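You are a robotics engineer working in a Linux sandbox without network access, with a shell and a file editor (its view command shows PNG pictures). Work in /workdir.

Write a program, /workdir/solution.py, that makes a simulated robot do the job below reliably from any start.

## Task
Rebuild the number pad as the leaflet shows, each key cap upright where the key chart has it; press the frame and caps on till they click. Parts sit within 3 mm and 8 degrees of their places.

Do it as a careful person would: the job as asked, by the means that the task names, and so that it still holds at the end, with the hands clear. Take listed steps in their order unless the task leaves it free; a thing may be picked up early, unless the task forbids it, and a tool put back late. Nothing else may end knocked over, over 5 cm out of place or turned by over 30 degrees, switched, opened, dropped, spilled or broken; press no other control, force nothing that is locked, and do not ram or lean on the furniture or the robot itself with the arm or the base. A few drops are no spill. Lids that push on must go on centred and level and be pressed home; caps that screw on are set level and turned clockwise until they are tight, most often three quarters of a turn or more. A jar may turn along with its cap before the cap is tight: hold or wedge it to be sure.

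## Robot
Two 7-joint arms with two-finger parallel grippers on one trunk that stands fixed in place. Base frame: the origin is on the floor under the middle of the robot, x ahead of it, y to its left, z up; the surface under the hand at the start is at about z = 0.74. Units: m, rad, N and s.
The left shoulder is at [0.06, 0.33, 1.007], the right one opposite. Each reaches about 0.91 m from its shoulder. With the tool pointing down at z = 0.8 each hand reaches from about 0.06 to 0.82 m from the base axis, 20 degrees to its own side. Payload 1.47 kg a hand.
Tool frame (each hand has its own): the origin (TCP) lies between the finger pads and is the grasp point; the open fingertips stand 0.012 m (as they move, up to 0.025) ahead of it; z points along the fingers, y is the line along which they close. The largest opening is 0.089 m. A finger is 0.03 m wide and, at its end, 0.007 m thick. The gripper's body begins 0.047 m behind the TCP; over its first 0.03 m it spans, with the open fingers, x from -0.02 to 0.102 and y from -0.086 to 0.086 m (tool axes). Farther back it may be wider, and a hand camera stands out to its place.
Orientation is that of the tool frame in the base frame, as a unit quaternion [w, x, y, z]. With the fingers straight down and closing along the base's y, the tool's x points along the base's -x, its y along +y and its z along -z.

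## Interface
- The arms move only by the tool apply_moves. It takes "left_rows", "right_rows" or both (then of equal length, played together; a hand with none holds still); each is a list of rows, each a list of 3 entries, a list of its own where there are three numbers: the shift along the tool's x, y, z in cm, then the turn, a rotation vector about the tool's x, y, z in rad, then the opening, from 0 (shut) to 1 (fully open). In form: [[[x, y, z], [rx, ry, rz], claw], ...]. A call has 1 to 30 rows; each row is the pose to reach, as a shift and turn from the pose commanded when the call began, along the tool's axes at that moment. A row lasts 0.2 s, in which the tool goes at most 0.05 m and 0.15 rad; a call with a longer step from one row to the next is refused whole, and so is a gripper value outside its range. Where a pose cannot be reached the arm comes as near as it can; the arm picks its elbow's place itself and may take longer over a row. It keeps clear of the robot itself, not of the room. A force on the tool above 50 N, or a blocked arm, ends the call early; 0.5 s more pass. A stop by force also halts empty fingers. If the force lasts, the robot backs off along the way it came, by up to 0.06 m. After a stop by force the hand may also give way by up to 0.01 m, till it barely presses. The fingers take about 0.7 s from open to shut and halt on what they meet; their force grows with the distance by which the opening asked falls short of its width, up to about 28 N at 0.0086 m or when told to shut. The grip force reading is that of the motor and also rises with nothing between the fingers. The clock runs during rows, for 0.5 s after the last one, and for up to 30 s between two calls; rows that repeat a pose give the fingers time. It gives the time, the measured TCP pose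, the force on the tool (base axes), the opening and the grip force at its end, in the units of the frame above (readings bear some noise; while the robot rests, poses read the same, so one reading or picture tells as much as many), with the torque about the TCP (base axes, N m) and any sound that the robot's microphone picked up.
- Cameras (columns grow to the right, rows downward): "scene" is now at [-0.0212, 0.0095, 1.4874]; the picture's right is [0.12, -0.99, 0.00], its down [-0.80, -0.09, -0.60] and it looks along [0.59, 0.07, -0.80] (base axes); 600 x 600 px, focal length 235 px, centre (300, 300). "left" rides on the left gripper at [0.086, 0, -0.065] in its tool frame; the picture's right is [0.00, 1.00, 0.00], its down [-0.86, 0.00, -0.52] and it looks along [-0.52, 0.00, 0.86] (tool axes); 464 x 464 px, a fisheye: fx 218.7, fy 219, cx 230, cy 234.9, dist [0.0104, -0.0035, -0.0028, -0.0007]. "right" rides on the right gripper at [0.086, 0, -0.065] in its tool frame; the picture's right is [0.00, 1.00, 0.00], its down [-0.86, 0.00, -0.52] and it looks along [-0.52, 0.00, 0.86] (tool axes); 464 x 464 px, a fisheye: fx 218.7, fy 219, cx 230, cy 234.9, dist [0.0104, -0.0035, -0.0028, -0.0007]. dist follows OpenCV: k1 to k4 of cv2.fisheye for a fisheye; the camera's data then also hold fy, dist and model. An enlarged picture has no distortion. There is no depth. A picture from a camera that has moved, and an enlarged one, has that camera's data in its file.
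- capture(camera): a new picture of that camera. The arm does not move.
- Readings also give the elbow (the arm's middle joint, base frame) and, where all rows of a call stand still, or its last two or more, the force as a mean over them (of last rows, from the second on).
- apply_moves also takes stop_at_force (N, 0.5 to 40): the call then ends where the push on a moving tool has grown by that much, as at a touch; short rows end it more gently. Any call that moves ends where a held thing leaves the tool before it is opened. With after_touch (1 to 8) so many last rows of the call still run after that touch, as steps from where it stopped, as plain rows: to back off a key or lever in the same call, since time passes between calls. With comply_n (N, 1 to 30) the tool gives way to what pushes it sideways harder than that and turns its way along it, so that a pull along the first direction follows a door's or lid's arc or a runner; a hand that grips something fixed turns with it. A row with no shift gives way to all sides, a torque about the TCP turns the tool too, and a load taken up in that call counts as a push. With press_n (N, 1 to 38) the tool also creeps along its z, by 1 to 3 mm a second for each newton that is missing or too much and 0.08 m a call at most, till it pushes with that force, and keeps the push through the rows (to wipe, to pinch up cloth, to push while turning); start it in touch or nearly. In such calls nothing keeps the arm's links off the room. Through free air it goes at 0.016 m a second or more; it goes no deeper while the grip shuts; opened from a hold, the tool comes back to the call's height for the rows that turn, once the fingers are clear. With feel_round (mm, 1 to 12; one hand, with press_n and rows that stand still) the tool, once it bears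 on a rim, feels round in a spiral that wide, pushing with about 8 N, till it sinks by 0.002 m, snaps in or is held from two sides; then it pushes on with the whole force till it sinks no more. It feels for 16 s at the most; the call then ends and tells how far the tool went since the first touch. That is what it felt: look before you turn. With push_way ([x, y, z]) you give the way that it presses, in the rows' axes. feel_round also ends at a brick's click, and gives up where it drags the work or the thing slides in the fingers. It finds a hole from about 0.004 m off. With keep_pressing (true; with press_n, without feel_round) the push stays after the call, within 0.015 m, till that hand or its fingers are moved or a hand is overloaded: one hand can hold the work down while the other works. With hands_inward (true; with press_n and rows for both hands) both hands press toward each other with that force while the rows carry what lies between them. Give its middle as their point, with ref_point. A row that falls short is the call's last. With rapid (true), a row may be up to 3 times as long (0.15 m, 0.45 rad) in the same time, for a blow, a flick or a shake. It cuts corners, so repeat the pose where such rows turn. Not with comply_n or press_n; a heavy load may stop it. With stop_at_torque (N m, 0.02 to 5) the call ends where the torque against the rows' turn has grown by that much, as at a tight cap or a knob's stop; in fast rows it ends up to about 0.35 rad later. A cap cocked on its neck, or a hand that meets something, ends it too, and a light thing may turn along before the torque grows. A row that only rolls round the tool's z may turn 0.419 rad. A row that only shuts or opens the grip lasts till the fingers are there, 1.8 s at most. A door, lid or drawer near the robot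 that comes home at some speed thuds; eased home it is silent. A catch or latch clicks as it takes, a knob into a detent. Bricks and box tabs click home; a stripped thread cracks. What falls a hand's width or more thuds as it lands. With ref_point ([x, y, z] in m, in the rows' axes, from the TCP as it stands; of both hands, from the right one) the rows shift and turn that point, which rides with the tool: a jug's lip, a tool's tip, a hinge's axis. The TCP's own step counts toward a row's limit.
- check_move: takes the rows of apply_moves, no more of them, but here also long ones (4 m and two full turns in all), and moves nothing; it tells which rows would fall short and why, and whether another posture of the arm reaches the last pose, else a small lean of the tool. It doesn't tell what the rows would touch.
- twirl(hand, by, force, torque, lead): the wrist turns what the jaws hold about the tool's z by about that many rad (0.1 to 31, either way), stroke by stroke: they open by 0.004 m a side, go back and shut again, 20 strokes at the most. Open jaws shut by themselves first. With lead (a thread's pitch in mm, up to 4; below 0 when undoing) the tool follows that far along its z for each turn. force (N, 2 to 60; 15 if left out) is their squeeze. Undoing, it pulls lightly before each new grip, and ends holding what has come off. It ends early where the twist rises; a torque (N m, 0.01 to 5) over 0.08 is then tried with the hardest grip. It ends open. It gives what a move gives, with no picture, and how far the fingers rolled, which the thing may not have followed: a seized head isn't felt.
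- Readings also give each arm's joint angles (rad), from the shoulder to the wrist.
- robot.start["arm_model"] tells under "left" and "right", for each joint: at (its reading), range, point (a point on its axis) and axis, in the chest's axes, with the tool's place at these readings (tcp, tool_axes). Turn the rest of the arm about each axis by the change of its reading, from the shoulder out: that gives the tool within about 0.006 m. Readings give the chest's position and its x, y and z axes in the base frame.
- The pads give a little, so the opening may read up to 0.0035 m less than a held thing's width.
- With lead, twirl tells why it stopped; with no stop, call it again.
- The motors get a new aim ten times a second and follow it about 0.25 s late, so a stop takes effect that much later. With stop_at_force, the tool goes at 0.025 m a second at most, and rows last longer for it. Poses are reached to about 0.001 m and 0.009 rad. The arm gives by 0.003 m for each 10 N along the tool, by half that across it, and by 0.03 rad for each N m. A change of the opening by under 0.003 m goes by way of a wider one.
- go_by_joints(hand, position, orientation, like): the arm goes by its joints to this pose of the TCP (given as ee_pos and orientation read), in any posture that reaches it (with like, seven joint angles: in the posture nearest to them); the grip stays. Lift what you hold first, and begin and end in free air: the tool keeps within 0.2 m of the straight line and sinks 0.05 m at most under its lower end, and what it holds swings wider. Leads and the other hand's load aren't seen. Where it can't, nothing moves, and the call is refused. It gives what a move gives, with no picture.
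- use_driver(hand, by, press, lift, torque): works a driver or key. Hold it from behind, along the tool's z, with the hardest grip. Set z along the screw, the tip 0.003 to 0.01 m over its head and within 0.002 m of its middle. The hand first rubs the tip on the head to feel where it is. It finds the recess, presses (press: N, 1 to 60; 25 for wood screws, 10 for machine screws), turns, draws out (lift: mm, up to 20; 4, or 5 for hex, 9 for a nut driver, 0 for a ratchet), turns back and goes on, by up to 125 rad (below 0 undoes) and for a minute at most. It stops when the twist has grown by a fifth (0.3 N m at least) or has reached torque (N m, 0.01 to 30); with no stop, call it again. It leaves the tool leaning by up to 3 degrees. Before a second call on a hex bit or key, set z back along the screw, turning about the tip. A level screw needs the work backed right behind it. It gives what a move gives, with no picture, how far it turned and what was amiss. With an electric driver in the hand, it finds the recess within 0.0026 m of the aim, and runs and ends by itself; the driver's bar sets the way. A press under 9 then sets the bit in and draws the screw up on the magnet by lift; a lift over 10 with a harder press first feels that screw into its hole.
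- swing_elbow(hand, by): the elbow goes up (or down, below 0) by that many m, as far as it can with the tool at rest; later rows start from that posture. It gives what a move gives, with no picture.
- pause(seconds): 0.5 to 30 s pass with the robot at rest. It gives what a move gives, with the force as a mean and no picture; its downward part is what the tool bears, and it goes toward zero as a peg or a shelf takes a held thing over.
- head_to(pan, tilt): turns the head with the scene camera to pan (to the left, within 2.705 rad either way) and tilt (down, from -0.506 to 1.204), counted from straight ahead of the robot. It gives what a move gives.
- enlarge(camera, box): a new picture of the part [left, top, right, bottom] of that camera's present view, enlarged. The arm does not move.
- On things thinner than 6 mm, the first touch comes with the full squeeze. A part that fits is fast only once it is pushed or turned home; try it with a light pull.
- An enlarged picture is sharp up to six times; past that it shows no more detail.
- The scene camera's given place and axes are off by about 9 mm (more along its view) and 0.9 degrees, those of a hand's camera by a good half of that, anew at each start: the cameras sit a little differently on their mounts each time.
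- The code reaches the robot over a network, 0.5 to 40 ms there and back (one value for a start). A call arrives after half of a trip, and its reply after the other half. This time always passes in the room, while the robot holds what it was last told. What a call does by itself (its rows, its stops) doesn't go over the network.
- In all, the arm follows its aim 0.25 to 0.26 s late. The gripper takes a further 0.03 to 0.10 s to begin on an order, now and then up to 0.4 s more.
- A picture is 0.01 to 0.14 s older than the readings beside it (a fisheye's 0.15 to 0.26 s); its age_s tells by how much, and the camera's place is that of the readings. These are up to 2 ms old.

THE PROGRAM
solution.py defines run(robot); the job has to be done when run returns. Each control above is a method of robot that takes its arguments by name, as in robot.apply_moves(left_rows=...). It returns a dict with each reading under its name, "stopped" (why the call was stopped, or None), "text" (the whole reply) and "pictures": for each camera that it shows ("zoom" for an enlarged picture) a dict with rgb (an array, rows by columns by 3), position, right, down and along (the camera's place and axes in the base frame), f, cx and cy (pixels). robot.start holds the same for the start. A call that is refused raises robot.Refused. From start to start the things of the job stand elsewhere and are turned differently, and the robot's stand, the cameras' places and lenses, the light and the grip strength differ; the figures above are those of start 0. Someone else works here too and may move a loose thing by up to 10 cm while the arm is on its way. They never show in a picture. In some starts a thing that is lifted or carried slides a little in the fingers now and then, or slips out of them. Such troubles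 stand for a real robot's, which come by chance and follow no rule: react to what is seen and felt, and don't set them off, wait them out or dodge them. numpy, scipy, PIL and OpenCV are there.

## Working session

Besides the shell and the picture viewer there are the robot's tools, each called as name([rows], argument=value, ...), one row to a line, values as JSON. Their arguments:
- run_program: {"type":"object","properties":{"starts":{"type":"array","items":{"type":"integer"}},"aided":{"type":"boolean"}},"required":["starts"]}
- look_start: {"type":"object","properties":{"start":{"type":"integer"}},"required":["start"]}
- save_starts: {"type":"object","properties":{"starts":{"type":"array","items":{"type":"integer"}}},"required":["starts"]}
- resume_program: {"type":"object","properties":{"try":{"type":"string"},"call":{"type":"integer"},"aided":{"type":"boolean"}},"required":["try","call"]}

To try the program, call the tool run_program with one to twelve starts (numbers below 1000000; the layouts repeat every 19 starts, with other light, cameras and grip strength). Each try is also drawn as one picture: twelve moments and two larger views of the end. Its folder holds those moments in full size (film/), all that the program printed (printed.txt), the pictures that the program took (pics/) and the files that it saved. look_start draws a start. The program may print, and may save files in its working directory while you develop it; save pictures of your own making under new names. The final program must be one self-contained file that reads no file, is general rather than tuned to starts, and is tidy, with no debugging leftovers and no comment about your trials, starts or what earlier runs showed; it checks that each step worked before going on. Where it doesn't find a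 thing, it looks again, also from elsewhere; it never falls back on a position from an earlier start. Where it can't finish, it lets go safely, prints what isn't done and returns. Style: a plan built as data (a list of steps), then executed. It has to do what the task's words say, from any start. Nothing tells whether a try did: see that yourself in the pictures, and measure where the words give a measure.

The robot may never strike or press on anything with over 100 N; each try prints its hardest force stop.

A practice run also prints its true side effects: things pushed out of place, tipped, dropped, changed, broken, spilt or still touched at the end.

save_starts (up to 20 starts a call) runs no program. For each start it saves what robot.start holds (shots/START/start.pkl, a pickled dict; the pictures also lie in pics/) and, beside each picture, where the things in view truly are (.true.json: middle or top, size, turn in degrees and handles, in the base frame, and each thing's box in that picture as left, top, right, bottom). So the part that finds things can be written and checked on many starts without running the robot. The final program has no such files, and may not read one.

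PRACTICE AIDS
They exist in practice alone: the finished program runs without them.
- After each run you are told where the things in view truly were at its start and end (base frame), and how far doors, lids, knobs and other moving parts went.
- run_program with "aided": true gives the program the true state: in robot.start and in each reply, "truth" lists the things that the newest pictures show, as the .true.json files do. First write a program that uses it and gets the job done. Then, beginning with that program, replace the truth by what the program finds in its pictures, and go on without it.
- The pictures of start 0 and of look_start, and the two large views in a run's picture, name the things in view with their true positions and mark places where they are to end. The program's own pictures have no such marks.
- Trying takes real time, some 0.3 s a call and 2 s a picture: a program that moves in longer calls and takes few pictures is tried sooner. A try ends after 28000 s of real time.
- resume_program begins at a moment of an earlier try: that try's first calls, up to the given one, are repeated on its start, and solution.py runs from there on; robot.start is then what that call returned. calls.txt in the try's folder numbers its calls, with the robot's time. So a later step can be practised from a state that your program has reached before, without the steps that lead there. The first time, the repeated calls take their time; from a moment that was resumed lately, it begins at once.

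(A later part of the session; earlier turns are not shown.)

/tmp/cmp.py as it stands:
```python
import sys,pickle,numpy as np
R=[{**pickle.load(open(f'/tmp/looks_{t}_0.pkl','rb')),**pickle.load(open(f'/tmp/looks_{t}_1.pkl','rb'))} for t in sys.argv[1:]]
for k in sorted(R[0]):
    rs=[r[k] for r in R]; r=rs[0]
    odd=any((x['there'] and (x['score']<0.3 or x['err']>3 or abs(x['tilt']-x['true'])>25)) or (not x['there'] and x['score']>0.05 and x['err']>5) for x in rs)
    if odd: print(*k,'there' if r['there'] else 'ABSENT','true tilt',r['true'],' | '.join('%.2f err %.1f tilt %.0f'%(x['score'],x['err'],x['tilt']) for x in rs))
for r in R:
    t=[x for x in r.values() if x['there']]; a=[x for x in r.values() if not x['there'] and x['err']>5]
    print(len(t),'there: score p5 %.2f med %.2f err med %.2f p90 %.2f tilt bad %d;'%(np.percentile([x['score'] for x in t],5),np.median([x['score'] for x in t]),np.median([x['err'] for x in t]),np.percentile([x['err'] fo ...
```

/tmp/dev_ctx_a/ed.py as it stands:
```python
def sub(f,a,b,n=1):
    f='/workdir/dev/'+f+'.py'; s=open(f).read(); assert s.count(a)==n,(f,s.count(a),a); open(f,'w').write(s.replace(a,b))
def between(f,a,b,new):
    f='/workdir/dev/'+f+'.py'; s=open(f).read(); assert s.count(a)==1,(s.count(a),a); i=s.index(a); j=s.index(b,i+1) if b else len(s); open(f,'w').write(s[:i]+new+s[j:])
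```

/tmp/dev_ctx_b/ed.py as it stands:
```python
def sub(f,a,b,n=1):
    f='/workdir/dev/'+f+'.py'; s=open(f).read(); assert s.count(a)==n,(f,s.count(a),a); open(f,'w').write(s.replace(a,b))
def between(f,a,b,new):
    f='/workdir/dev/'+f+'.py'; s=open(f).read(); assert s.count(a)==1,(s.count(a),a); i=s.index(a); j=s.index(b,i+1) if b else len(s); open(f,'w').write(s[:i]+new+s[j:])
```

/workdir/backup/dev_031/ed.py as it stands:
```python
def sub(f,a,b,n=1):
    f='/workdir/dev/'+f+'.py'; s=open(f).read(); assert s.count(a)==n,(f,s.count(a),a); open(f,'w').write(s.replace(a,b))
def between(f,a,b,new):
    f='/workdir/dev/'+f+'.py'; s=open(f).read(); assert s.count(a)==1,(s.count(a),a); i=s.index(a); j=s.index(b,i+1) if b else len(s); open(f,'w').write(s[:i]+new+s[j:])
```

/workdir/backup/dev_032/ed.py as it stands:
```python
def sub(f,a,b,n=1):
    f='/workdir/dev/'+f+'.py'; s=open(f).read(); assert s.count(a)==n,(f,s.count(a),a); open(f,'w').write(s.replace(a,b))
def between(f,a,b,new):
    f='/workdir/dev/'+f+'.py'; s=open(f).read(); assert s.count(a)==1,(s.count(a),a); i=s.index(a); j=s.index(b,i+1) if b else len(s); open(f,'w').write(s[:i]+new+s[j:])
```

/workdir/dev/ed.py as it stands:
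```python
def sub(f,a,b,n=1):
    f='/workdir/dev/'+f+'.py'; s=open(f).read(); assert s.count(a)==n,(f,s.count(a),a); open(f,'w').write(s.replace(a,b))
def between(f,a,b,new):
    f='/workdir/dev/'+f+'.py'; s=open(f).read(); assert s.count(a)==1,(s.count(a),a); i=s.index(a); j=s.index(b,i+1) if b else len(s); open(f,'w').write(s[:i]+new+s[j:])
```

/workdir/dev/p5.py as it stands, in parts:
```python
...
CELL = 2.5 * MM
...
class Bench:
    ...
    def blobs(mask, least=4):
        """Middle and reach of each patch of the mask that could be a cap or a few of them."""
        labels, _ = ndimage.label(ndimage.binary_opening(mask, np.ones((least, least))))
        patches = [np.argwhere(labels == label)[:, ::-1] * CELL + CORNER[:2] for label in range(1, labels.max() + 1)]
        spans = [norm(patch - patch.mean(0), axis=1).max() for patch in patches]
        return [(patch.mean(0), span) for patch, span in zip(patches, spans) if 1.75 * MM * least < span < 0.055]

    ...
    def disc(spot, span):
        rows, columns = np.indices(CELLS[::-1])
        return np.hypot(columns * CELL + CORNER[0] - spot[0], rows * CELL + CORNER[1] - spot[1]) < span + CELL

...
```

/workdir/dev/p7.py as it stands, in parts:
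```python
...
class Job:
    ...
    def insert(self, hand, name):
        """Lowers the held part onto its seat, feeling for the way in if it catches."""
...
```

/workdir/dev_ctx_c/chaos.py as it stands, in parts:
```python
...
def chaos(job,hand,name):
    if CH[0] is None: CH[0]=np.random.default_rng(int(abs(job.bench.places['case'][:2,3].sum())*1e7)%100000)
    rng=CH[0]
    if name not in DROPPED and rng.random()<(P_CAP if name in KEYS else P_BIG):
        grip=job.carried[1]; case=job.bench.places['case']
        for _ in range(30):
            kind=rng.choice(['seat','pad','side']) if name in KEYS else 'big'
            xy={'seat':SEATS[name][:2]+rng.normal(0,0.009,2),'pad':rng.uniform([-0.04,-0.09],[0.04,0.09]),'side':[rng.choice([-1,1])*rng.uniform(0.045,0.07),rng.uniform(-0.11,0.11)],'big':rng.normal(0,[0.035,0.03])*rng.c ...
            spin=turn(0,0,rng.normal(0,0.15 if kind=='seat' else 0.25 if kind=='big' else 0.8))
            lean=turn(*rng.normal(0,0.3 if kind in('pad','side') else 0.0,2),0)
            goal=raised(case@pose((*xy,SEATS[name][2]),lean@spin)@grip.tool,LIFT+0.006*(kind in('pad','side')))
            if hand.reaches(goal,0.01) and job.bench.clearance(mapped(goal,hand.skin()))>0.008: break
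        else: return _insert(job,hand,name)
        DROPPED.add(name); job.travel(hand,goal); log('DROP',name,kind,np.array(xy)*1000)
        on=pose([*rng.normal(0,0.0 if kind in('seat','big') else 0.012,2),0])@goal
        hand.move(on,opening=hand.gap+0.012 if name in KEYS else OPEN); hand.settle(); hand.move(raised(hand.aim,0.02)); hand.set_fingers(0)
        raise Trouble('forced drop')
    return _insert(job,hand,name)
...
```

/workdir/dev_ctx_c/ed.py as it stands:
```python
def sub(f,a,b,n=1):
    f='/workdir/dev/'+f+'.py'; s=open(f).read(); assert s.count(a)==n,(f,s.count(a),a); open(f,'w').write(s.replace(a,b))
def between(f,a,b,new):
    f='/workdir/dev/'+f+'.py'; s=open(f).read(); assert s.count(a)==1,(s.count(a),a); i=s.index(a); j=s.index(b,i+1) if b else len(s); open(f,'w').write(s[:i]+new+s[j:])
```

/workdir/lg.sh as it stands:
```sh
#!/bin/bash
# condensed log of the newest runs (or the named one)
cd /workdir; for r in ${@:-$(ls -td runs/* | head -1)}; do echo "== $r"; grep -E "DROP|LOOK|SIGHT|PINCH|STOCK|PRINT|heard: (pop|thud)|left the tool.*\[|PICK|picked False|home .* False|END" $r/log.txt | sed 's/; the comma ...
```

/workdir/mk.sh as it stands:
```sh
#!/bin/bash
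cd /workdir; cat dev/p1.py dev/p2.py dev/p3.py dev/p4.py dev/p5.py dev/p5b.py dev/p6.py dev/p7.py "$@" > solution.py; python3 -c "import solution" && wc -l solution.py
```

```bash
cd /workdir/dev; export OMP_NUM_THREADS=1; (timeout 3000 python3 looks.py n2 0 & timeout 3000 python3 looks.py n2 1; wait) > /tmp/n2.log 2>&1 &
cd /workdir; awk '$2+0>=0' runs/035_start61/log.txt | awk '{c=substr($2,2)+0} c>2266 && c<2334' | cut -c1-120 | head -60; ls runs/035_start61/pics | tail -4; grep -n -E '^#(22[6-9][0-9]|23[0-3][0-9]) (pause|go_by)' runs/035_start61/trace.txt | cut -c1-60 | head -30
```

```text
3224.9 #2278     rec ['case'] [596.2 -11.6] ('case', 1.86, array([-1.8, -0.3, -0. ,  0. , -0. ,  0. ])) grain 0.70
3224.9 #2279     rec ['+', 'DEL'] [436.1 -26.4] None grain 0.19
3224.9 #2280     rec ['+', 'DEL'] [163.8 266.2] None grain 0.24
3224.9 #2281     rec ['+', 'DEL'] [702.5 411.3] None grain 0.27
3224.9 #2282     rec ['+', 'DEL'] [178.4 482.4] None grain 0.37
3224.9 #2283     rec ['+', 'DEL'] [378.1 485.3] None grain 0.35
3224.9 #2284     rec ['+', 'DEL'] [488.8 511.6] None grain 0.28
3224.9 #2285     rec ['+', 'DEL'] [848.8 510. ] None grain 0.28
3235.4 #2290     rec ['+', 'DEL'] [ 564.6 -215.7] ('DEL', 1.11, array([  0. ,   3.4,  -0. ,  -0. ,   0. , -24.7])) grain
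3235.4 #2291     rec ['+', 'DEL'] [ 670.5 -117.2] ('ENTER', 1.13, array([  -1.1,    1.5,    0. ,    0. ,    0. , -100.1]
3235.4 #2292     rec ['+', 'DEL'] [834.  299.8] None grain 0.28
3235.4 #2293     rec ['+', 'DEL'] [180.  322.5] None grain 0.28
3235.4 #2294     rec ['+', 'DEL'] [164.6 345.9] None grain 0.29
3235.4 #2295     rec ['+', 'DEL'] [163.8 378.8] None grain 0.29
3235.4 #2296     rec ['+', 'DEL'] [939.3 382.1] None grain 0.30
3235.4 #2297     rec ['+', 'DEL'] [701.9 412.7] None grain 0.30
3249.2 #2305     rec ['+', 'DEL'] [ 177.9 -485.7] None grain 0.36
3249.2 #2306     rec ['+', 'DEL'] [ 395.3 -495.4] None grain 0.36
3249.2 #2307     rec ['+', 'DEL'] [ 818.6 -487.6] None grain 0.35
3249.2 #2308     rec ['+', 'DEL'] [ 405.6 -450.7] None grain 0.27
3261.1 #2313     rec ['+', 'DEL'] [ 169.3 -509.7] None grain 0.32
3266.4 #2318     rec ['+', 'DEL'] [ 177.3 -486.2] None grain 0.34
3274.4 #2324     rec ['+', 'DEL'] [702.8 410.9] None grain 0.25
3274.4 #2325     rec ['+', 'DEL'] [178.1 483.6] None grain 0.34
3274.4 #2326     rec ['+', 'DEL'] [490.  510.3] None grain 0.27
3280.6 #2331     rec ['+', 'DEL'] [165.6 398.4] None grain 0.28
3280.6 #2332     rec ['+', 'DEL'] [701.4 412.4] None grain 0.28
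3280.6 #2333     rec ['+', 'DEL'] [178.2 480.3] None grain 0.39
3280.6 #2333   STOCK missing ['+'] odd []
986_zoom.json
986_zoom.png
989_zoom.json
989_zoom.png
2261:#2261 pause {'seconds': 0.5} -> time: 3202.5 | left_ee_
2263:#2263 go_by_joints {'hand': 'right', 'position': [0.440
2265:#2265 pause {'seconds': 0.5} -> time: 3206.6 | left_ee_
2267:#2267 pause {'seconds': 0.5} -> time: 3212.8 | left_ee_
2268:#2268 pause {'seconds': 0.5} -> time: 3213.8 | left_ee_
2269:#2269 go_by_joints {'hand': 'right', 'position': [0.399
2270:#2270 go_by_joints {'hand': 'right', 'position': [0.359
2271:#2271 go_by_joints {'hand': 'right', 'position': [0.319
2272:#2272 go_by_joints {'hand': 'right', 'position': [0.28,
2273:#2273 go_by_joints {'hand': 'left', 'position': [0.4420
2274:#2274 go_by_joints {'hand': 'left', 'position': [0.6043
2276:#2276 pause {'seconds': 0.5} -> time: 3224.9 | left_ee_
2286:#2286 go_by_joints {'hand': 'left', 'position': [0.6043
2288:#2288 pause {'seconds': 0.5} -> time: 3235.4 | left_ee_
2298:#2298 go_by_joints {'hand': 'left', 'position': [0.4421
2299:#2299 go_by_joints {'hand': 'left', 'position': [0.28, 
2300:#2300 go_by_joints {'hand': 'right', 'position': [0.440
2301:#2301 go_by_joints {'hand': 'right', 'position': [0.600
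2303:#2303 pause {'seconds': 0.5} -> time: 3249.2 | left_ee_
2309:#2309 go_by_joints {'hand': 'right', 'position': [0.500
2311:#2311 pause {'seconds': 0.5} -> time: 3261.1 | left_ee_
2314:#2314 go_by_joints {'hand': 'right', 'position': [0.500
2316:#2316 pause {'seconds': 0.5} -> time: 3266.4 | left_ee_
2319:#2319 go_by_joints {'hand': 'right', 'position': [0.28,
2320:#2320 go_by_joints {'hand': 'left', 'position': [0.5043
2322:#2322 pause {'seconds': 0.5} -> time: 3274.4 | left_ee_
2327:#2327 go_by_joints {'hand': 'left', 'position': [0.6643
2329:#2329 pause {'seconds': 0.5} -> time: 3280.6 | left_ee_
2334:#2334 go_by_joints {'hand': 'left', 'position': [0.4719
2335:#2335 go_by_joints {'hand': 'left', 'position': [0.28, 
```

```bash
cd /workdir && python3 - <<'E'
import sys; sys.path.insert(0,'/workdir/dev')
from ed import sub,between
sub('p5','''        self.oddities = []
''','''        self.glimpses = []  # where single views showed something of a cap's size that is no upright cap
        self.oddities = []
''')
sub('p5','''        new = (self.votes > 1) & ~former.clutter & ~beside_parts
        self.oddities = [np.r_[spot, 0] for spot, _ in self.blobs(new & former.seen_free, least=3)]
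''','''        vacant = former.seen_free & ~former.clutter & ~beside_parts
        for spot in [spot for spot, _ in self.blobs((self.votes > 1) & vacant, least=3)] + [
                spot for spot in self.glimpses if vacant[self.disc(spot, CELL)].all()]:
            if all(norm(spot - other[:2]) > 0.02 for other in self.oddities):
                self.oddities.append(np.r_[spot, 0])
''')
sub('p7','''                else:
                    unexplained &= ~bench.disc(spot, span)
''','''                else:
                    bench.glimpses += [] if match else [spot]
                    unexplained &= ~bench.disc(spot, span)
''')
E
python3 - <<'E'
import sys; sys.path.insert(0,'/workdir/dev')
from ed import sub,between
sub('p5','''        for spot in [spot for spot, _ in self.blobs((self.votes > 1) & vacant, least=3)] + [
                spot for spot in self.glimpses if vacant[self.disc(spot, CELL)].all()]:
''','''        agreed = [spot for spot, _ in self.blobs((self.votes > 1) & vacant, least=3)]
        for spot in agreed + [spot for spot in self.glimpses if vacant[self.disc(spot, CELL)].all()]:
''')
E
sleep 560; cat /tmp/n2.log; ls -la /tmp/looks_n2* 2>/dev/null
```

```text
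(no output)
```

```bash
for i in $(seq 56); do [ -f /tmp/looks_n2_0.pkl ] && [ -f /tmp/looks_n2_1.pkl ] && break; sleep 10; done; cat /tmp/n2.log; python3 /tmp/cmp.py old n2 | grep -v -E '030_start(59|63).*ABSENT| board there'
```

```text
030_start57 2051 + there true tilt 106 0.16 err 1.0 tilt 89 | 0.45 err 0.7 tilt 102
031_start76 334 7 there true tilt 0 0.39 err 4.4 tilt 14 | 0.39 err 4.4 tilt 15
031_start76 350 7 there true tilt 0 0.49 err 3.8 tilt 9 | 0.49 err 3.8 tilt 8
031_start77 1167 3 there true tilt 0 0.59 err 2.4 tilt 103 | 0.77 err 0.9 tilt 2
035_start61 1986 0 there true tilt 106 0.80 err 1.6 tilt 4 | 0.79 err 0.4 tilt 113
035_start61 2213 + there true tilt 180 0.35 err 3.0 tilt 129 | 0.40 err 2.9 tilt 129
035_start61 2229 + there true tilt 180 0.48 err 4.2 tilt 74 | 0.54 err 0.5 tilt 178
035_start61 2266 + there true tilt 106 0.04 err 1.1 tilt 90 | 0.39 err 1.2 tilt 104
035_start61 2372 + there true tilt 106 0.07 err 1.2 tilt 90 | 0.40 err 1.1 tilt 102
035_start63 324 frame there true tilt 0 -0.19 err 2.3 tilt 0 | 1.00 err 1.1 tilt 0
035_start63 340 frame there true tilt 0 -0.15 err 121.1 tilt 15 | 1.00 err 1.4 tilt 0
035_start63 356 frame there true tilt 0 -0.37 err 61.0 tilt 23 | 1.00 err 1.3 tilt 0
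035_start63 536 frame ABSENT true tilt 0 -0.03 err 174.2 tilt 3 | 0.15 err 135.7 tilt 0
035_start63 717 frame ABSENT true tilt 0 -0.03 err 129.7 tilt 5 | 0.33 err 23.8 tilt 7
035_start63 894 frame ABSENT true tilt 0 -0.02 err 131.9 tilt 0 | 0.26 err 58.4 tilt 2
119 there: score p5 0.30 med 0.67 err med 0.96 p90 3.83 tilt bad 4; 42 absent: max 0.94
119 there: score p5 0.39 med 0.86 err med 0.87 p90 3.43 tilt bad 1; 41 absent: max 0.95
```

```bash
cd /workdir && ./mk.sh && awk 'length>120' solution.py; diff backup/solution_032.py solution.py
```

```text
1777 solution.py
673a674
>         self.glimpses = []  # where single views showed something of a cap's size that is no upright cap
729,730c730,734
<         new = (self.votes > 1) & ~former.clutter & ~beside_parts
<         self.oddities = [np.r_[spot, 0] for spot, _ in self.blobs(new & former.seen_free, least=3)]
---
>         vacant = former.seen_free & ~former.clutter & ~beside_parts
>         agreed = [spot for spot, _ in self.blobs((self.votes > 1) & vacant, least=3)]
>         for spot in agreed + [spot for spot in self.glimpses if vacant[self.disc(spot, CELL)].all()]:
>             if all(norm(spot - other[:2]) > 0.02 for other in self.oddities):
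>                 self.oddities.append(np.r_[spot, 0])
812c816
<         for level in np.arange(MM, self.heights.max() + MM / 2, MM):
---
>         for level in np.arange(0, self.heights.max() + MM / 2, MM):
813a818
>             beyond = 0 if level else len(self.colours)  # what lies outside the terrain counts as foreign
815c820
<                                       flags=cv2.INTER_NEAREST)
---
>                                       flags=cv2.INTER_NEAREST, borderValue=beyond)
828,830c833,835
<     """From 0 to 1: how well the tints pass for that colour, in light, shade or glare."""
<     shades = np.vstack([np.outer(np.geomspace(0.2, 1.15, 12), colour),
<                         np.add.outer([30, 60], np.multiply(colour, 0.8))])
---
>     """From 0 to 1: how well the tints pass for that colour, in light, shade or glare, or lit only by the mat."""
>     shades = np.vstack([np.outer(np.geomspace(0.2, 1.15, 12), colour), np.add.outer([30, 60], np.multiply(colour, 0.8)),
>                         np.outer([0.3, 0.4, 0.5, 0.65], colour) * (MAT / np.mean(MAT)) ** 0.6])
891,908c896,918
<     count, flips = (8000, QUARTER_TURNS) if name in KEYS else (30000, np.eye(3)[None])
<     middles = mapped(frame, random.uniform(*region, (count, 3)))
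<     axes = Rotation.from_rotvec(random.normal(0, 9 if name in KEYS else [0.1, 0.1, 1e-9], (count, 3))).as_matrix()
<     axes = Rotation.from_rotvec(np.outer(random.uniform(0, 2 * np.pi, count), UP)).as_matrix() @ axes
<     scores = rested(middles, axes, 100)
<     for keep, step in zip(np.geomspace(200, 6, 36).astype(int), np.geomspace(4 * MM, 0.4 * MM, 36)):
<         best = np.argsort(-scores)[:keep]
<         middles, axes = (np.repeat(values[best], 12, axis=0) for values in (middles, axes))
<         varied = (np.arange(12 * keep) % 12 > 0)[:, None] * random.uniform(0.2, 1.2, (12 * keep, 1)) * step
<         middles += varied * random.normal(size=middles.shape)
<         twists = varied * random.normal(size=middles.shape) * 2 / shape.size.max()
<         axes = Rotation.from_rotvec(twists).as_matrix() @ axes
<         axes[11::12] = axes[11::12] @ random.choice(flips, keep)
<         scores = rested(middles, axes, 24000 // keep)
<         best = scores.reshape(keep, 12).argmax(1) + 12 * np.arange(keep)
<         middles, axes, scores = middles[best], axes[best], scores[best]
<     best = scores.argmax()
<     return Match(scores[best], name, pose(middles[best], axes[best]) @ pose(-shape.middle))
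---
>     def bred(count, flips, askew, nudge):
>         middles = mapped(frame, random.uniform(*region, (count, 3)))
>         axes = Rotation.from_rotvec(random.normal(0, askew, (count, 3))).as_matrix() @ random.choice(flips, count)
>         axes = Rotation.from_rotvec(np.outer(random.uniform(0, 2 * np.pi, count), UP)).as_matrix() @ axes
>         scores = rested(middles, axes, 100)
>         for keep, step in zip(np.geomspace(200, 6, 36).astype(int), np.geomspace(4 * MM, 0.4 * MM, 36)):
>             best = np.argsort(-scores)[:keep]
>             middles, axes = (np.repeat(values[best], 12, axis=0) for values in (middles, axes))
>             varied = (np.arange(12 * keep) % 12 > 0)[:, None] * random.uniform(0.2, 1.2, (12 * keep, 1)) * step
>             middles += varied * random.normal(size=middles.shape)
>             twists = varied * random.normal(size=middles.shape) * nudge / shape.size.max()
>             axes = Rotation.from_rotvec(twists).as_matrix() @ axes
>             axes[11::12] = axes[11::12] @ random.choice(flips, keep)
>             scores = rested(middles, axes, 24000 // keep)
>             best = scores.reshape(keep, 12).argmax(1) + 12 * np.arange(keep)
>             middles, axes, scores = middles[best], axes[best], scores[best]
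>         best = scores.argmax()
>         return Match(scores[best], name, pose(middles[best], axes[best]) @ pose(-shape.middle))
> 
>     if name not in KEYS:
>         return bred(30000, [np.eye(3)], [0.1, 0.1, 0], 2)
>     anyhow, on_a_face = bred(8000, QUARTER_TURNS, 9, 2), bred(8000, QUARTER_TURNS, 0, [0.2, 0.2, 2])
>     return max(anyhow, on_a_face, key=lambda match: match.score)
1171a1182,1183
> FAINT = 0.08  # a fallen part that scores less is not taken as seen
> SQUEEZE = 18 * MM  # gives the full grip; were wide fingers to shut on nothing, their tips would swing into the bench
1271a1284
>                     bench.glimpses += [] if match else [spot]
1389c1402
<             hand.set_fingers(0)
---
>             hand.set_fingers(max(grip.width - SQUEEZE, 0))
1591c1604,1607
<         leads = [(0, surveyed, NEARBY)] * (surveyed is not None) + [(1, lying(*lost[:2], 0), box(160, 160, 0, 20))]
---
>         leads, matches = [(1, lying(*lost[:2], 0), box(160, 160, 0, 20))], []
>         if surveyed is not None:
>             leads += [(0, surveyed, NEARBY)]
>             matches += [Match(FAINT, name, surveyed)]
1595d1610
<         matches = []
1601a1617,1629
>     def upright_in(self, views, name, place):
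>         """The exact pose of a part near that place if the views show it right side up, or else None."""
>         if name in KEYS:
>             caps = {key: SHAPES[key] for key in KEYS if key in self.wanted}
>             guess = lying(*mapped(place, SHAPES[name].middle)[:2], 0)
>             matches = (recognise(view, caps, guess, 5 * MM, ALL_ROUND) for view in views)
>             match = next(filter(None, matches), None)
>         else:
>             matches = (recognise(view, {name: SHAPES[name]}, place, 0.01, EITHER_WAY, ANYHOW,
>                                  [(view.tool, gripper_blocks(OPEN))]) for view in views)
>             match = max(filter(None, matches), key=lambda match: match.score, default=None)
>         return match and match.place
> 
1604,1607c1632,1641
<         shape = SHAPES[name]
<         middle = mapped(self.bench.places.pop(name), shape.middle)
<         (score, _, place), views = self.look_round(name, pose(middle - NEARBY.mean(0)), NEARBY)
<         if score < 0.08:
---
>         shape, thought = SHAPES[name], self.bench.places.pop(name)
>         (score, _, place), views = self.look_round(name, pose(mapped(thought, shape.middle) - NEARBY.mean(0)), NEARBY)
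>         if score < FAINT:  # its colour doesn't show, but its edges may
>             place = thought
>         on_bench = mapped(place, shape.middle)[2] < (0.012 if name in KEYS else shape.middle[2] + 2 * MM)
>         exact = self.upright_in(views, name, place) if on_bench or name not in KEYS else None
>         if exact is not None:
>             self.bench.places[name] = exact
>             return on_bench and bool(self.planner.picks(name, exact, final=False))
>         if score < FAINT:
1609,1625c1643,1646
<         self.bench.places[name], middle = place, mapped(place, shape.middle)
<         if name not in KEYS:
<             matches = [recognise(view, {name: shape}, place, 0.01, EITHER_WAY, ANYHOW,
<                                  [(view.tool, gripper_blocks(OPEN))]) for view in views]
<             if any(matches):
<                 self.bench.places[name] = max(filter(None, matches), key=lambda match: match.score).place
<             return middle[2] < shape.middle[2] + 2 * MM
<         if middle[2] > 0.012:
<             return False
<         caps = {key: SHAPES[key] for key in KEYS if key in self.wanted}
<         matches = (recognise(view, caps, lying(*middle[:2], 0), 5 * MM, ALL_ROUND) for view in views)
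<         match = next(filter(None, matches), None)
<         if match:
<             self.bench.places[name] = match.place
<         elif place[2, 2] > 0.9:  # no legend shows, so it lies face down
<             self.bench.places[name] = place @ pose(2 * shape.middle, DOWN)
<         return bool(match and self.planner.picks(name, match.place, final=False))
---
>         if name in KEYS and on_bench and place[2, 2] > 0.9:  # no legend shows, so it lies face down
>             place = place @ pose(2 * shape.middle, DOWN)
>         self.bench.places[name] = place
>         return on_bench and name not in KEYS
```

```bash
cd /workdir && cp -r dev backup/dev_036 && echo 'P_CAP=0.22; P_BIG=0.75' > /tmp/p.py && sed -i 's/rng.random()<(P_CAP if name in KEYS else P_BIG)/rng.random()<(0.8 if name=="+" else P_CAP if name in KEYS else P_BIG)/' dev/chaos.py && ./mk.sh dev/dbg.py /tmp/p.py dev/chaos.py
```

```text
1882 solution.py
```

run_program(starts=[63,89,90,91], aided=true)

```text
start 63: the program ran to its end; ended at 1639 s after 1094 calls; force stops 0; side effects: none; picture: runs/036_start63/film.png
truly, at the start (base frame, m): keypad case middle [0.657, 0.01, 0.753], turned -98.0 degrees; switch board middle [0.67, 0.12, 0.746], turned -84.0 degrees; top frame middle [0.641, 0.239, 0.752], turned -87.0 degrees; key cap middle [0.526, -0.03, 0.746], turned 48.0 degrees; key cap middle [0.642, -0.18, 0.746], turned -95.0 degrees; key cap middle [0.461, 0.067, 0.746], turned -68.0 degrees; key cap middle [0.42, -0.105, 0.746], turned -17.0 degrees; key cap middle [0.487, -0.193, 0.746], turned -9.0 degrees; key cap middle [0.475, 0.104, 0.746], turned -2.0 degrees; key cap middle [0.76, -0.086, 0.746], turned -178.0 degrees; key cap middle [0.532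, 0.06, 0.746], turned -7.0 degrees; key cap middle [0.593, -0.082, 0.746], turned 148.0 degrees; key cap middle [0.541, -0.123, 0.746], turned 107.0 degrees; key cap middle [0.693, -0.087, 0.746], turned -90.0 degrees; key cap middle [0.582, -0.245, 0.746], turned 67.0 degrees; key cap middle [0.493, -0.293, 0.746], turned 4.0 degrees
truly, at the end (base frame, m): keypad case middle [0.689, 0.069, 0.753], turned -128.0 degrees; switch board middle [0.689, 0.069, 0.763], turned -129.0 degrees; top frame middle [0.69, 0.069, 0.772], turned -128.0 degrees; key cap middle [0.491, -0.07, 0.746], turned 49.0 degrees; key cap middle [0.642, -0.18, 0.746], turned -95.0 degrees; key cap middle [0.461, 0.067, 0.746], turned -68.0 degrees; key cap middle [0.42, -0.105, 0.746], turned -17.0 degrees; key cap middle [0.487, -0.193, 0.746], turned -9.0 degrees; key cap middle [0.475, 0.104, 0.746], turned -2.0 degrees; key cap middle [0.711, -0.18, 0.746], turned -180.0 degrees; key cap middle [0.531, 0.11, 0.746], turned -6.0 degrees; key cap middle [0.59, -0.16, 0.746], turned 148.0 degrees; key cap middle [0.52, -0.149, 0.746], turned 107.0 degrees; key cap middle [0.69, -0.229, 0.746], turned -89.0 degrees; key cap middle [0.582, -0.245, 0.746], turned 67.0 degrees; key cap middle [0.493, -0.293, 0.746], turned 4.0 degrees
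Trouble while trying to set the switch board on the case's pegs: forced drop.
Trouble while trying to set the switch board on the case's pegs: stopped (left hand): the held thing left the tool; the commanded pose is now the measured one.
Trouble while trying to press the frame on: forced drop.
Trouble while trying to press the frame on: the pad is not where it was.
Trouble while trying to press the frame on: no hand can get at case where it lies.
Trouble while trying to press the frame on: no hand can get at case where it lies.
Trouble while trying to press the frame on: no hand can get at case where it lies.
Trouble while trying to press the frame on: no hand can get at case where it lies.
Trouble while trying to press the frame on: no hand can get at case where it lies.
Trouble while trying to press the frame on: no hand can get at case where it lies.
Not done: press the frame on; press on the cap 7; press on the cap 8; press on the cap 9; press on the cap 4; press on the cap 5; press on the cap 6; press on the cap 1; press on the cap 2; press on the cap 3; press on the cap 0; press on the cap +; press on the cap DEL; press on the cap ENTER; check the finished pad.

start 89: the program ran to its end; ended at 1747 s after 1272 calls; force stops 0; side effects: none; picture: runs/036_start89/film.png
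truly, at the start (base frame, m): keypad case middle [0.625, 0.056, 0.753], turned -91.0 degrees; switch board middle [0.614, 0.166, 0.746], turned -88.0 degrees; top frame middle [0.516, 0.28, 0.752], turned -82.0 degrees; key cap middle [0.58, -0.106, 0.746], turned -75.0 degrees; key cap middle [0.411, 0.045, 0.746], turned 22.0 degrees; key cap middle [0.637, -0.039, 0.746], turned -21.0 degrees; key cap middle [0.381, -0.07, 0.746], turned -63.0 degrees; key cap middle [0.563, -0.148, 0.746], turned 158.0 degrees; key cap middle [0.604, -0.256, 0.746], turned 132.0 degrees; key cap middle [0.419, -0.171, 0.746], turned -30.0 degrees; key cap middle [0.69, -0.224, 0.746], turned 103.0 degrees; key cap middle [0.632, -0.168, 0.746], turned -122.0 degrees; key cap middle [0.433, 0.123, 0.746], turned -89.0 degrees; key cap middle [0.68, -0.023, 0.746], turned 41.0 degrees; key cap middle [0.481, -0.148, 0.746], turned -115.0 degrees; key cap middle [0.575, -0.032, 0.746], turned 53.0 degrees
truly, at the end (base frame, m): keypad case middle [0.624, 0.056, 0.753], turned -91.0 degrees; switch board middle [0.624, 0.056, 0.763], turned -91.0 degrees; top frame middle [0.624, 0.056, 0.771], turned -91.0 degrees; key cap middle [0.683, 0.075, 0.778], turned -90.0 degrees; key cap middle [0.682, 0.055, 0.778], turned -90.0 degrees; key cap middle [0.682, 0.036, 0.778], turned -91.0 degrees; key cap middle [0.653, 0.075, 0.778], turned -90.0 degrees; key cap middle [0.653, 0.056, 0.778], turned -91.0 degrees; key cap middle [0.653, 0.036, 0.778], turned -91.0 degrees; key cap middle [0.624, 0.075, 0.778], turned -91.0 degrees; key cap middle [0.623, 0.056, 0.778], turned -90.0 degrees; key cap middle [0.623, 0.036, 0.778], turned -91.0 degrees; key cap middle [0.594,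 0.076, 0.778], turned -90.0 degrees; key cap middle [0.594, 0.056, 0.778], turned -90.0 degrees; key cap middle [0.594, 0.037, 0.778], turned -91.0 degrees; key cap middle [0.564, 0.057, 0.778], turned -91.0 degrees
Trouble while trying to set the switch board on the case's pegs: forced drop.
Trouble while trying to press the frame on: forced drop.
Trouble while trying to press on the cap 4: forced drop.
The number pad is rebuilt.

start 90: the program ran to its end; ended at 4183 s after 2654 calls; force stops 0; side effects: none; picture: runs/036_start90/film.png
truly, at the start (base frame, m): keypad case middle [0.407, 0.066, 0.753], turned 160.0 degrees; switch board middle [0.607, 0.176, 0.746], turned -77.0 degrees; top frame middle [0.545, 0.323, 0.752], turned -99.0 degrees; key cap middle [0.605, -0.062, 0.746], turned -87.0 degrees; key cap middle [0.418, -0.152, 0.746], turned 167.0 degrees; key cap middle [0.542, -0.131, 0.746], turned -32.0 degrees; key cap middle [0.55, -0.274, 0.746], turned -40.0 degrees; key cap middle [0.612, 0.075, 0.746], turned -70.0 degrees; key cap middle [0.454, -0.092, 0.746], turned -66.0 degrees; key cap middle [0.726, -0.082, 0.746], turned 87.0 degrees; key cap middle [0.688, -0.242, 0.746], turned -147.0 degrees; key cap middle [0.626, 0.003, 0.746], turned 6.0 degrees; key cap middle [0.511, -0.089, 0.746], turned 154.0 degrees; key cap middle [0.671, -0.02, 0.746], turned -31.0 degrees; key cap middle [0.404, -0.244, 0.746], turned -135.0 degrees; key cap middle [0.628, -0.292, 0.746], turned 72.0 degrees
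truly, at the end (base frame, m): keypad case middle [0.407, 0.066, 0.753], turned 160.0 degrees; switch board middle [0.407, 0.066, 0.763], turned 160.0 degrees; top frame middle [0.407, 0.066, 0.771], turned 160.0 degrees; key cap middle [0.406, 0.004, 0.778], turned 160.0 degrees; key cap middle [0.388, 0.011, 0.778], turned 160.0 degrees; key cap middle [0.369, 0.018, 0.778], turned 161.0 degrees; key cap middle [0.416, 0.032, 0.778], turned 160.0 degrees; key cap middle [0.398, 0.039, 0.778], turned 161.0 degrees; key cap middle [0.379, 0.045, 0.778], turned 160.0 degrees; key cap middle [0.426, 0.06, 0.778], turned 160.0 degrees; key cap middle [0.407, 0.067, 0.778], turned 160.0 degrees; key cap middle [0.209, 0.038, 0.749], turned -62.0 degrees; key cap middle [0.511, -0.089, 0.746], turned 154.0 degrees; key cap middle [0.671, -0.02, 0.746], turned -31.0 degrees; key cap middle [0.404, -0.244, 0.746], turned -135.0 degrees; key cap middle [0.628, -0.292, 0.746], turned 72.0 degrees
Trouble while trying to set the switch board on the case's pegs: stopped (left hand): the held thing left the tool; the commanded pose is now the measured one.
Trouble while trying to press the frame on: forced drop.
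Trouble while trying to press on the cap 9: forced drop.
Trouble while trying to press on the cap 9: 9 has slipped out of the fingers.
Trouble while trying to press on the cap 4: forced drop.
Trouble while trying to press on the cap 3: stopped (right hand): the held thing left the tool; the commanded pose is now the measured one.
Trouble while trying to press on the cap 3: forced drop.
Trouble while trying to press on the cap 3: nothing is seen of 3.
Trouble while trying to press on the cap 3: nothing is seen of 3.
Trouble while trying to press on the cap 3: nothing is seen of 3.
Trouble while trying to press on the cap 3: nothing is seen of 3.
Trouble while trying to press on the cap 3: nothing is seen of 3.
Trouble while trying to press on the cap 3: nothing is seen of 3.
Not done: press on the cap 3; press on the cap 0; press on the cap +; press on the cap DEL; press on the cap ENTER; check the finished pad.

start 91: the program ran to its end; ended at 4219 s after 2807 calls; force stops 0; side effects: none; picture: runs/036_start91/film.png
truly, at the start (base frame, m): keypad case middle [0.602, -0.025, 0.753], turned 88.0 degrees; switch board middle [0.596, 0.111, 0.746], turned -89.0 degrees; top frame middle [0.547, 0.29, 0.752], turned -55.0 degrees; key cap middle [0.406, -0.184, 0.746], turned 145.0 degrees; key cap middle [0.556, -0.102, 0.746], turned -57.0 degrees; key cap middle [0.705, 0.061, 0.746], turned 101.0 degrees; key cap middle [0.437, -0.02, 0.746], turned 63.0 degrees; key cap middle [0.453, -0.193, 0.746], turned 117.0 degrees; key cap middle [0.69, -0.242, 0.746], turned -137.0 degrees; key cap middle [0.602, -0.221, 0.746], turned 150.0 degrees; key cap middle [0.69, 0.248, 0.746], turned -22.0 degrees; key cap middle [0.561,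 -0.154, 0.746], turned -125.0 degrees; key cap middle [0.41, 0.047, 0.746], turned 146.0 degrees; key cap middle [0.467, -0.085, 0.746], turned -41.0 degrees; key cap middle [0.364, -0.097, 0.746], turned 159.0 degrees; key cap middle [0.639, -0.147, 0.746], turned -106.0 degrees
truly, at the end (base frame, m): keypad case middle [0.602, -0.025, 0.753], turned 88.0 degrees; switch board middle [0.602, -0.025, 0.763], turned 88.0 degrees; top frame middle [0.602, -0.025, 0.771], turned 88.0 degrees; key cap middle [0.544, -0.042, 0.778], turned 88.0 degrees; key cap middle [0.544, -0.023, 0.778], turned 88.0 degrees; key cap middle [0.545, -0.003, 0.778], turned 88.0 degrees; key cap middle [0.573, -0.043, 0.778], turned 88.0 degrees; key cap middle [0.574, -0.024, 0.778], turned 88.0 degrees; key cap middle [0.574, -0.004, 0.778], turned 88.0 degrees; key cap middle [0.602, -0.044, 0.778], turned 88.0 degrees; key cap middle [0.603, -0.025, 0.778], turned 88.0 degrees; key cap middle [0.604, -0.005, 0.778], turned 87.0 degrees; key cap middle [0.632, -0.045, 0.778], turned 88.0 degrees; key cap middle [0.633, -0.026, 0.778], turned 88.0 degrees; key cap middle [0.633, -0.007, 0.778], turned 88.0 degrees; key cap middle [0.662, -0.027, 0.778], turned 88.0 degrees
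Trouble while trying to set the switch board on the case's pegs: forced drop.
Trouble while trying to press the frame on: forced drop.
Trouble while trying to press on the cap 9: forced drop.
Trouble while trying to press on the cap 6: 6 has slipped out of the fingers.
Trouble while trying to press on the cap 6: forced drop.
Trouble while trying to press on the cap 2: forced drop.
Trouble while trying to press on the cap 3: forced drop.
Trouble while trying to press on the cap ENTER: forced drop.
The number pad is rebuilt.
```

```bash
cd /workdir; ./lg.sh runs/036_start63 | cut -c1-170 | sed -n 1,62p
```

```text
== runs/036_start63
  28.2 #20   STOCK missing [] odd []
 194.3 #133   STOCK missing [] odd [[698.0, 508.0], [352.0, 510.0], [539.0, 513.0]]
 202.4 #138 PICK 7 left cost 1.1 rank 0.2 final [526.2 -30. ]
 229.3 #156 PICK 2 left cost 0.7 rank 0.0 stage [532.5  60.7]
 253.3 #173 PICK case left cost 1.3 rank 0.0 final [657.5   9.7]
 277.9 #196 PICK board left cost 0.7 rank 0.0 final [670.4 120. ]
 290.6 #208 DROP board big [-26.4  42.2]
 296.4 #213 PRINT Trouble while trying to set the switch board on the case's pegs: forced drop.
 365.0 #259   STOCK missing [] odd [[347.0, 450.0]]
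 387.8 #278   LOOK board 4 views size [60. 60.] score 0.53 [-30.2  38.4  27.4] tilt 2 err [ 2.4 -1.9 -0.6] true tilt 9
 416.5 #294   LOOK board 4 views size [60. 60.] score 0.52 [-30.7  39.6  27.1] tilt 1 err [ 3.6 -1.6 -0.9] true tilt 9
 416.5 #294   SIGHT board False
 416.5 #294 PICK board left cost 2.6 rank 1.2 stage [753.8  63.8]
 440.3 #304     go_by_joints STOP stopped (left hand): the held thing left the tool []
 440.3 #304 PRINT Trouble while trying to set the switch board on the case's pegs: stopped (left hand): the held thing left the tool.
 516.5 #349   STOCK missing [] odd [[334.0, 484.0]]
 539.2 #368   LOOK board 4 views size [60. 60.] score 0.63 [-44.9  28.   26.3] tilt 15 err [2.3 0.1 3.3] true tilt 16
 568.5 #384   LOOK board 4 views size [60. 60.] score 0.59 [-46.9  27.6  26.2] tilt 17 err [2.2 2.  3.2] true tilt 16
 568.5 #384   SIGHT board False
 568.5 #384 PICK board left cost 2.6 rank 0.6 stage [745.6  76.9]
 624.4 #420   LOOK board 4 views size [60. 60.] score 0.96 [  46.4 -201.3    9.1] tilt 0 err [-1.2 -1.8  3.1] true tilt 0
 624.4 #420   SIGHT board True
 690.0 #454   STOCK missing [] odd []
 699.6 #460 PICK 1 right cost 2.9 rank 1.8 stage [760.  -85.4]
 731.5 #483 PICK 3 right cost 0.4 rank 0.0 stage [593.1 -80.8]
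 757.1 #503 PICK 0 right cost 0.5 rank 0.0 final [ 540.7 -122.2]
 781.2 #519 PICK + right cost 0.7 rank 0.0 final [693. -86.]
 807.7 #538 PICK case left cost 2.1 rank 1.2 stage [714.5  36.5]
 855.3 #571 PICK board right cost 1.4 rank 0.0 final [509.8  20.4]
 890.2 #605 PICK frame left cost 0.9 rank 0.0 final [640.9 239.3]
 911.1 #621 DROP frame big [-14.9   1.5]
 917.0 #626 PRINT Trouble while trying to press the frame on: forced drop.
 982.2 #674   STOCK missing [] odd []
1000.1 #690   LOOK frame 4 views size [60. 60.] score 0.99 [-34.6   2.7  35.9] tilt 18 err [ 0.5 -0.5 -1.1] true tilt 19
1026.1 #706   LOOK frame 4 views size [60. 60.] score 1.00 [-34.4   2.3  35.8] tilt 17 err [ 0.2 -0.6 -1.2] true tilt 19
1026.1 #706   SIGHT frame False
1026.1 #706 PICK frame left cost 4.4 rank 1.6 stage [646.3 -40. ]
1087.7 #743   LOOK frame 4 views size [60. 60.] score 1.03 [-147.1   29.    12.7] tilt 0 err [0.1 0.3 0.7] true tilt 0
1087.7 #743   SIGHT frame True
1158.6 #777   STOCK missing [] odd [[331.0, 484.0], [344.0, 511.0]]
1162.7 #780 PICK frame left cost 1.6 rank 0.0 final [689.6  70.9]
1209.9 #812 PRINT Trouble while trying to press the frame on: the pad is not where it was.
1220.8 #817     go_by_joints   ['heard: pop']
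1292.7 #862   STOCK missing [] odd [[338.0, 483.0]]
1301.5 #868 PRINT Trouble while trying to press the frame on: no hand can get at case where it lies.
1357.8 #906   STOCK missing [] odd []
1366.6 #912 PRINT Trouble while trying to press the frame on: no hand can get at case where it lies.
1427.1 #951   STOCK missing [] odd [[346.0, 513.0]]
1435.1 #956 PRINT Trouble while trying to press the frame on: no hand can get at case where it lies.
1500.1 #998   STOCK missing [] odd []
1509.0 #1004 PRINT Trouble while trying to press the frame on: no hand can get at case where it lies.
1561.8 #1042   STOCK missing [] odd []
1570.8 #1048 PRINT Trouble while trying to press the frame on: no hand can get at case where it lies.
1624.0 #1084   STOCK missing [] odd []
1632.9 #1090 PRINT Trouble while trying to press the frame on: no hand can get at case where it lies.
1639.4 #1094 PRINT Not done: press the frame on; press on the cap 7; press on the cap 8; press on the cap 9; press on the cap 4; press on the cap 5; press on the cap 6; p
1639.4 #1094 END real 2651
```

```bash
cd /workdir && ./lg.sh runs/036_start90 | grep -v PICK | awk '{c=substr($2,2)+0} c>1500' | cut -c1-170 | sed -n 1,36p
```

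```text
2325.5 #1530     go_by_joints STOP stopped (right hand): the held thing left the tool []
2325.5 #1530 PRINT Trouble while trying to press on the cap 3: stopped (right hand): the held thing left the tool.
2423.0 #1615   STOCK missing ['3'] odd [[538.0, 61.0]]
2450.0 #1635   LOOK 3 4 views size [60. 60.] score 0.87 [-126.7  -40.6    6.7] tilt 179 err [-0.2  0.2  0.7] true tilt 180
2482.8 #1651   LOOK 3 4 views size [60. 60.] score 0.87 [-126.5  -40.3    6.8] tilt 178 err [-0.5 -0.   0.8] true tilt 180
2482.8 #1651   SIGHT 3 False
2482.8 #1651   PINCH 3 left cost 9.4 open 28 lean -0.25 lay 1.05 then tilt 107 spot [540.  60.]
2551.5 #1687   LOOK 3 4 views size [60. 60.] score 0.81 [-127.3  -38.8    8.5] tilt 105 err [-0.3  0.3 -0.5] true tilt 106
2551.5 #1687   SIGHT 3 False
2551.5 #1687   PINCH 3 left cost 5.7 open 28 lean -0.25 lay 1.05 then tilt 30 spot [540.  60.]
2620.5 #1726   LOOK 3 4 views size [60. 60.] score 0.90 [-127.7  -41.6    6.6] tilt 0 err [ 0.1 -0.2  0.6] true tilt 0
2620.5 #1726   SIGHT 3 True
2664.9 #1751   STOCK missing [] odd []
2691.7 #1773 DROP 3 side [51.1 41.7]
2696.3 #1778 PRINT Trouble while trying to press on the cap 3: forced drop.
2780.6 #1844   STOCK missing ['3'] odd []
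2804.9 #1863   LOOK 3 4 views size [136.2 238.2] score 0.20 [13.6 30.  53.3] tilt 110 err [ 4.9 -4.1 15.3] true tilt 0
2839.3 #1879   LOOK 3 4 views size [160. 160.] score 0.04 [33.5 75.4 40.2] tilt 88 err [-19.  -12.1   2.2] true tilt 0
2874.1 #1895   LOOK 3 4 views size [60. 60.] score 0.37 [33.1 70.3 42.7] tilt 70 err [-16.9  -7.5   4.7] true tilt 0
2874.1 #1895   SIGHT 3 False
2874.1 #1895   PINCH 3 left cost 4.9 open 29 lean -0.50 lay 0.65 then tilt 5 spot [380. -80.]
2929.5 #1923   LOOK 3 4 views size [60. 60.] score 0.05 [32.8 77.9 39.8] tilt 90 err [-19.3 -14.8   1.8] true tilt 0
2929.5 #1923 PRINT Trouble while trying to press on the cap 3: nothing is seen of 3.
3022.3 #1987   STOCK missing ['3'] odd []
3047.6 #2006   LOOK 3 4 views size [136.2 238.2] score 0.21 [13.1 29.7 53. ] tilt 110 err [ 5.4 -3.9 15. ] true tilt 0
3081.8 #2022   LOOK 3 4 views size [160. 160.] score 0.05 [33.1 76.8 40.1] tilt 88 err [-19.2 -13.5   2.1] true tilt 0
3116.4 #2038   LOOK 3 4 views size [60. 60.] score 0.34 [33.2 69.8 42.4] tilt 69 err [-17.   -6.9   4.4] true tilt 0
3116.4 #2038   SIGHT 3 False
3116.4 #2038   PINCH 3 left cost 4.8 open 28 lean -0.50 lay 0.65 then tilt 3 spot [380. -80.]
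3171.7 #2065   LOOK 3 4 views size [60. 60.] score 0.03 [33.3 78.5 41. ] tilt 81 err [-20. -15.   3.] true tilt 0
3171.7 #2065 PRINT Trouble while trying to press on the cap 3: nothing is seen of 3.
3275.9 #2134   STOCK missing ['3'] odd []
3299.3 #2153   LOOK 3 4 views size [136.2 238.2] score 0.20 [13.6 30.4 53.3] tilt 109 err [ 4.8 -3.4 15.3] true tilt 0
3333.9 #2169   LOOK 3 4 views size [160. 160.] score 0.04 [33.1 75.9 39.9] tilt 90 err [-18.9 -12.7   1.9] true tilt 0
3370.1 #2185   LOOK 3 4 views size [60. 60.] score 0.33 [33.1 67.5 42. ] tilt 106 err [-16.   -4.8   4. ] true tilt 0
3370.1 #2185   SIGHT 3 False
```

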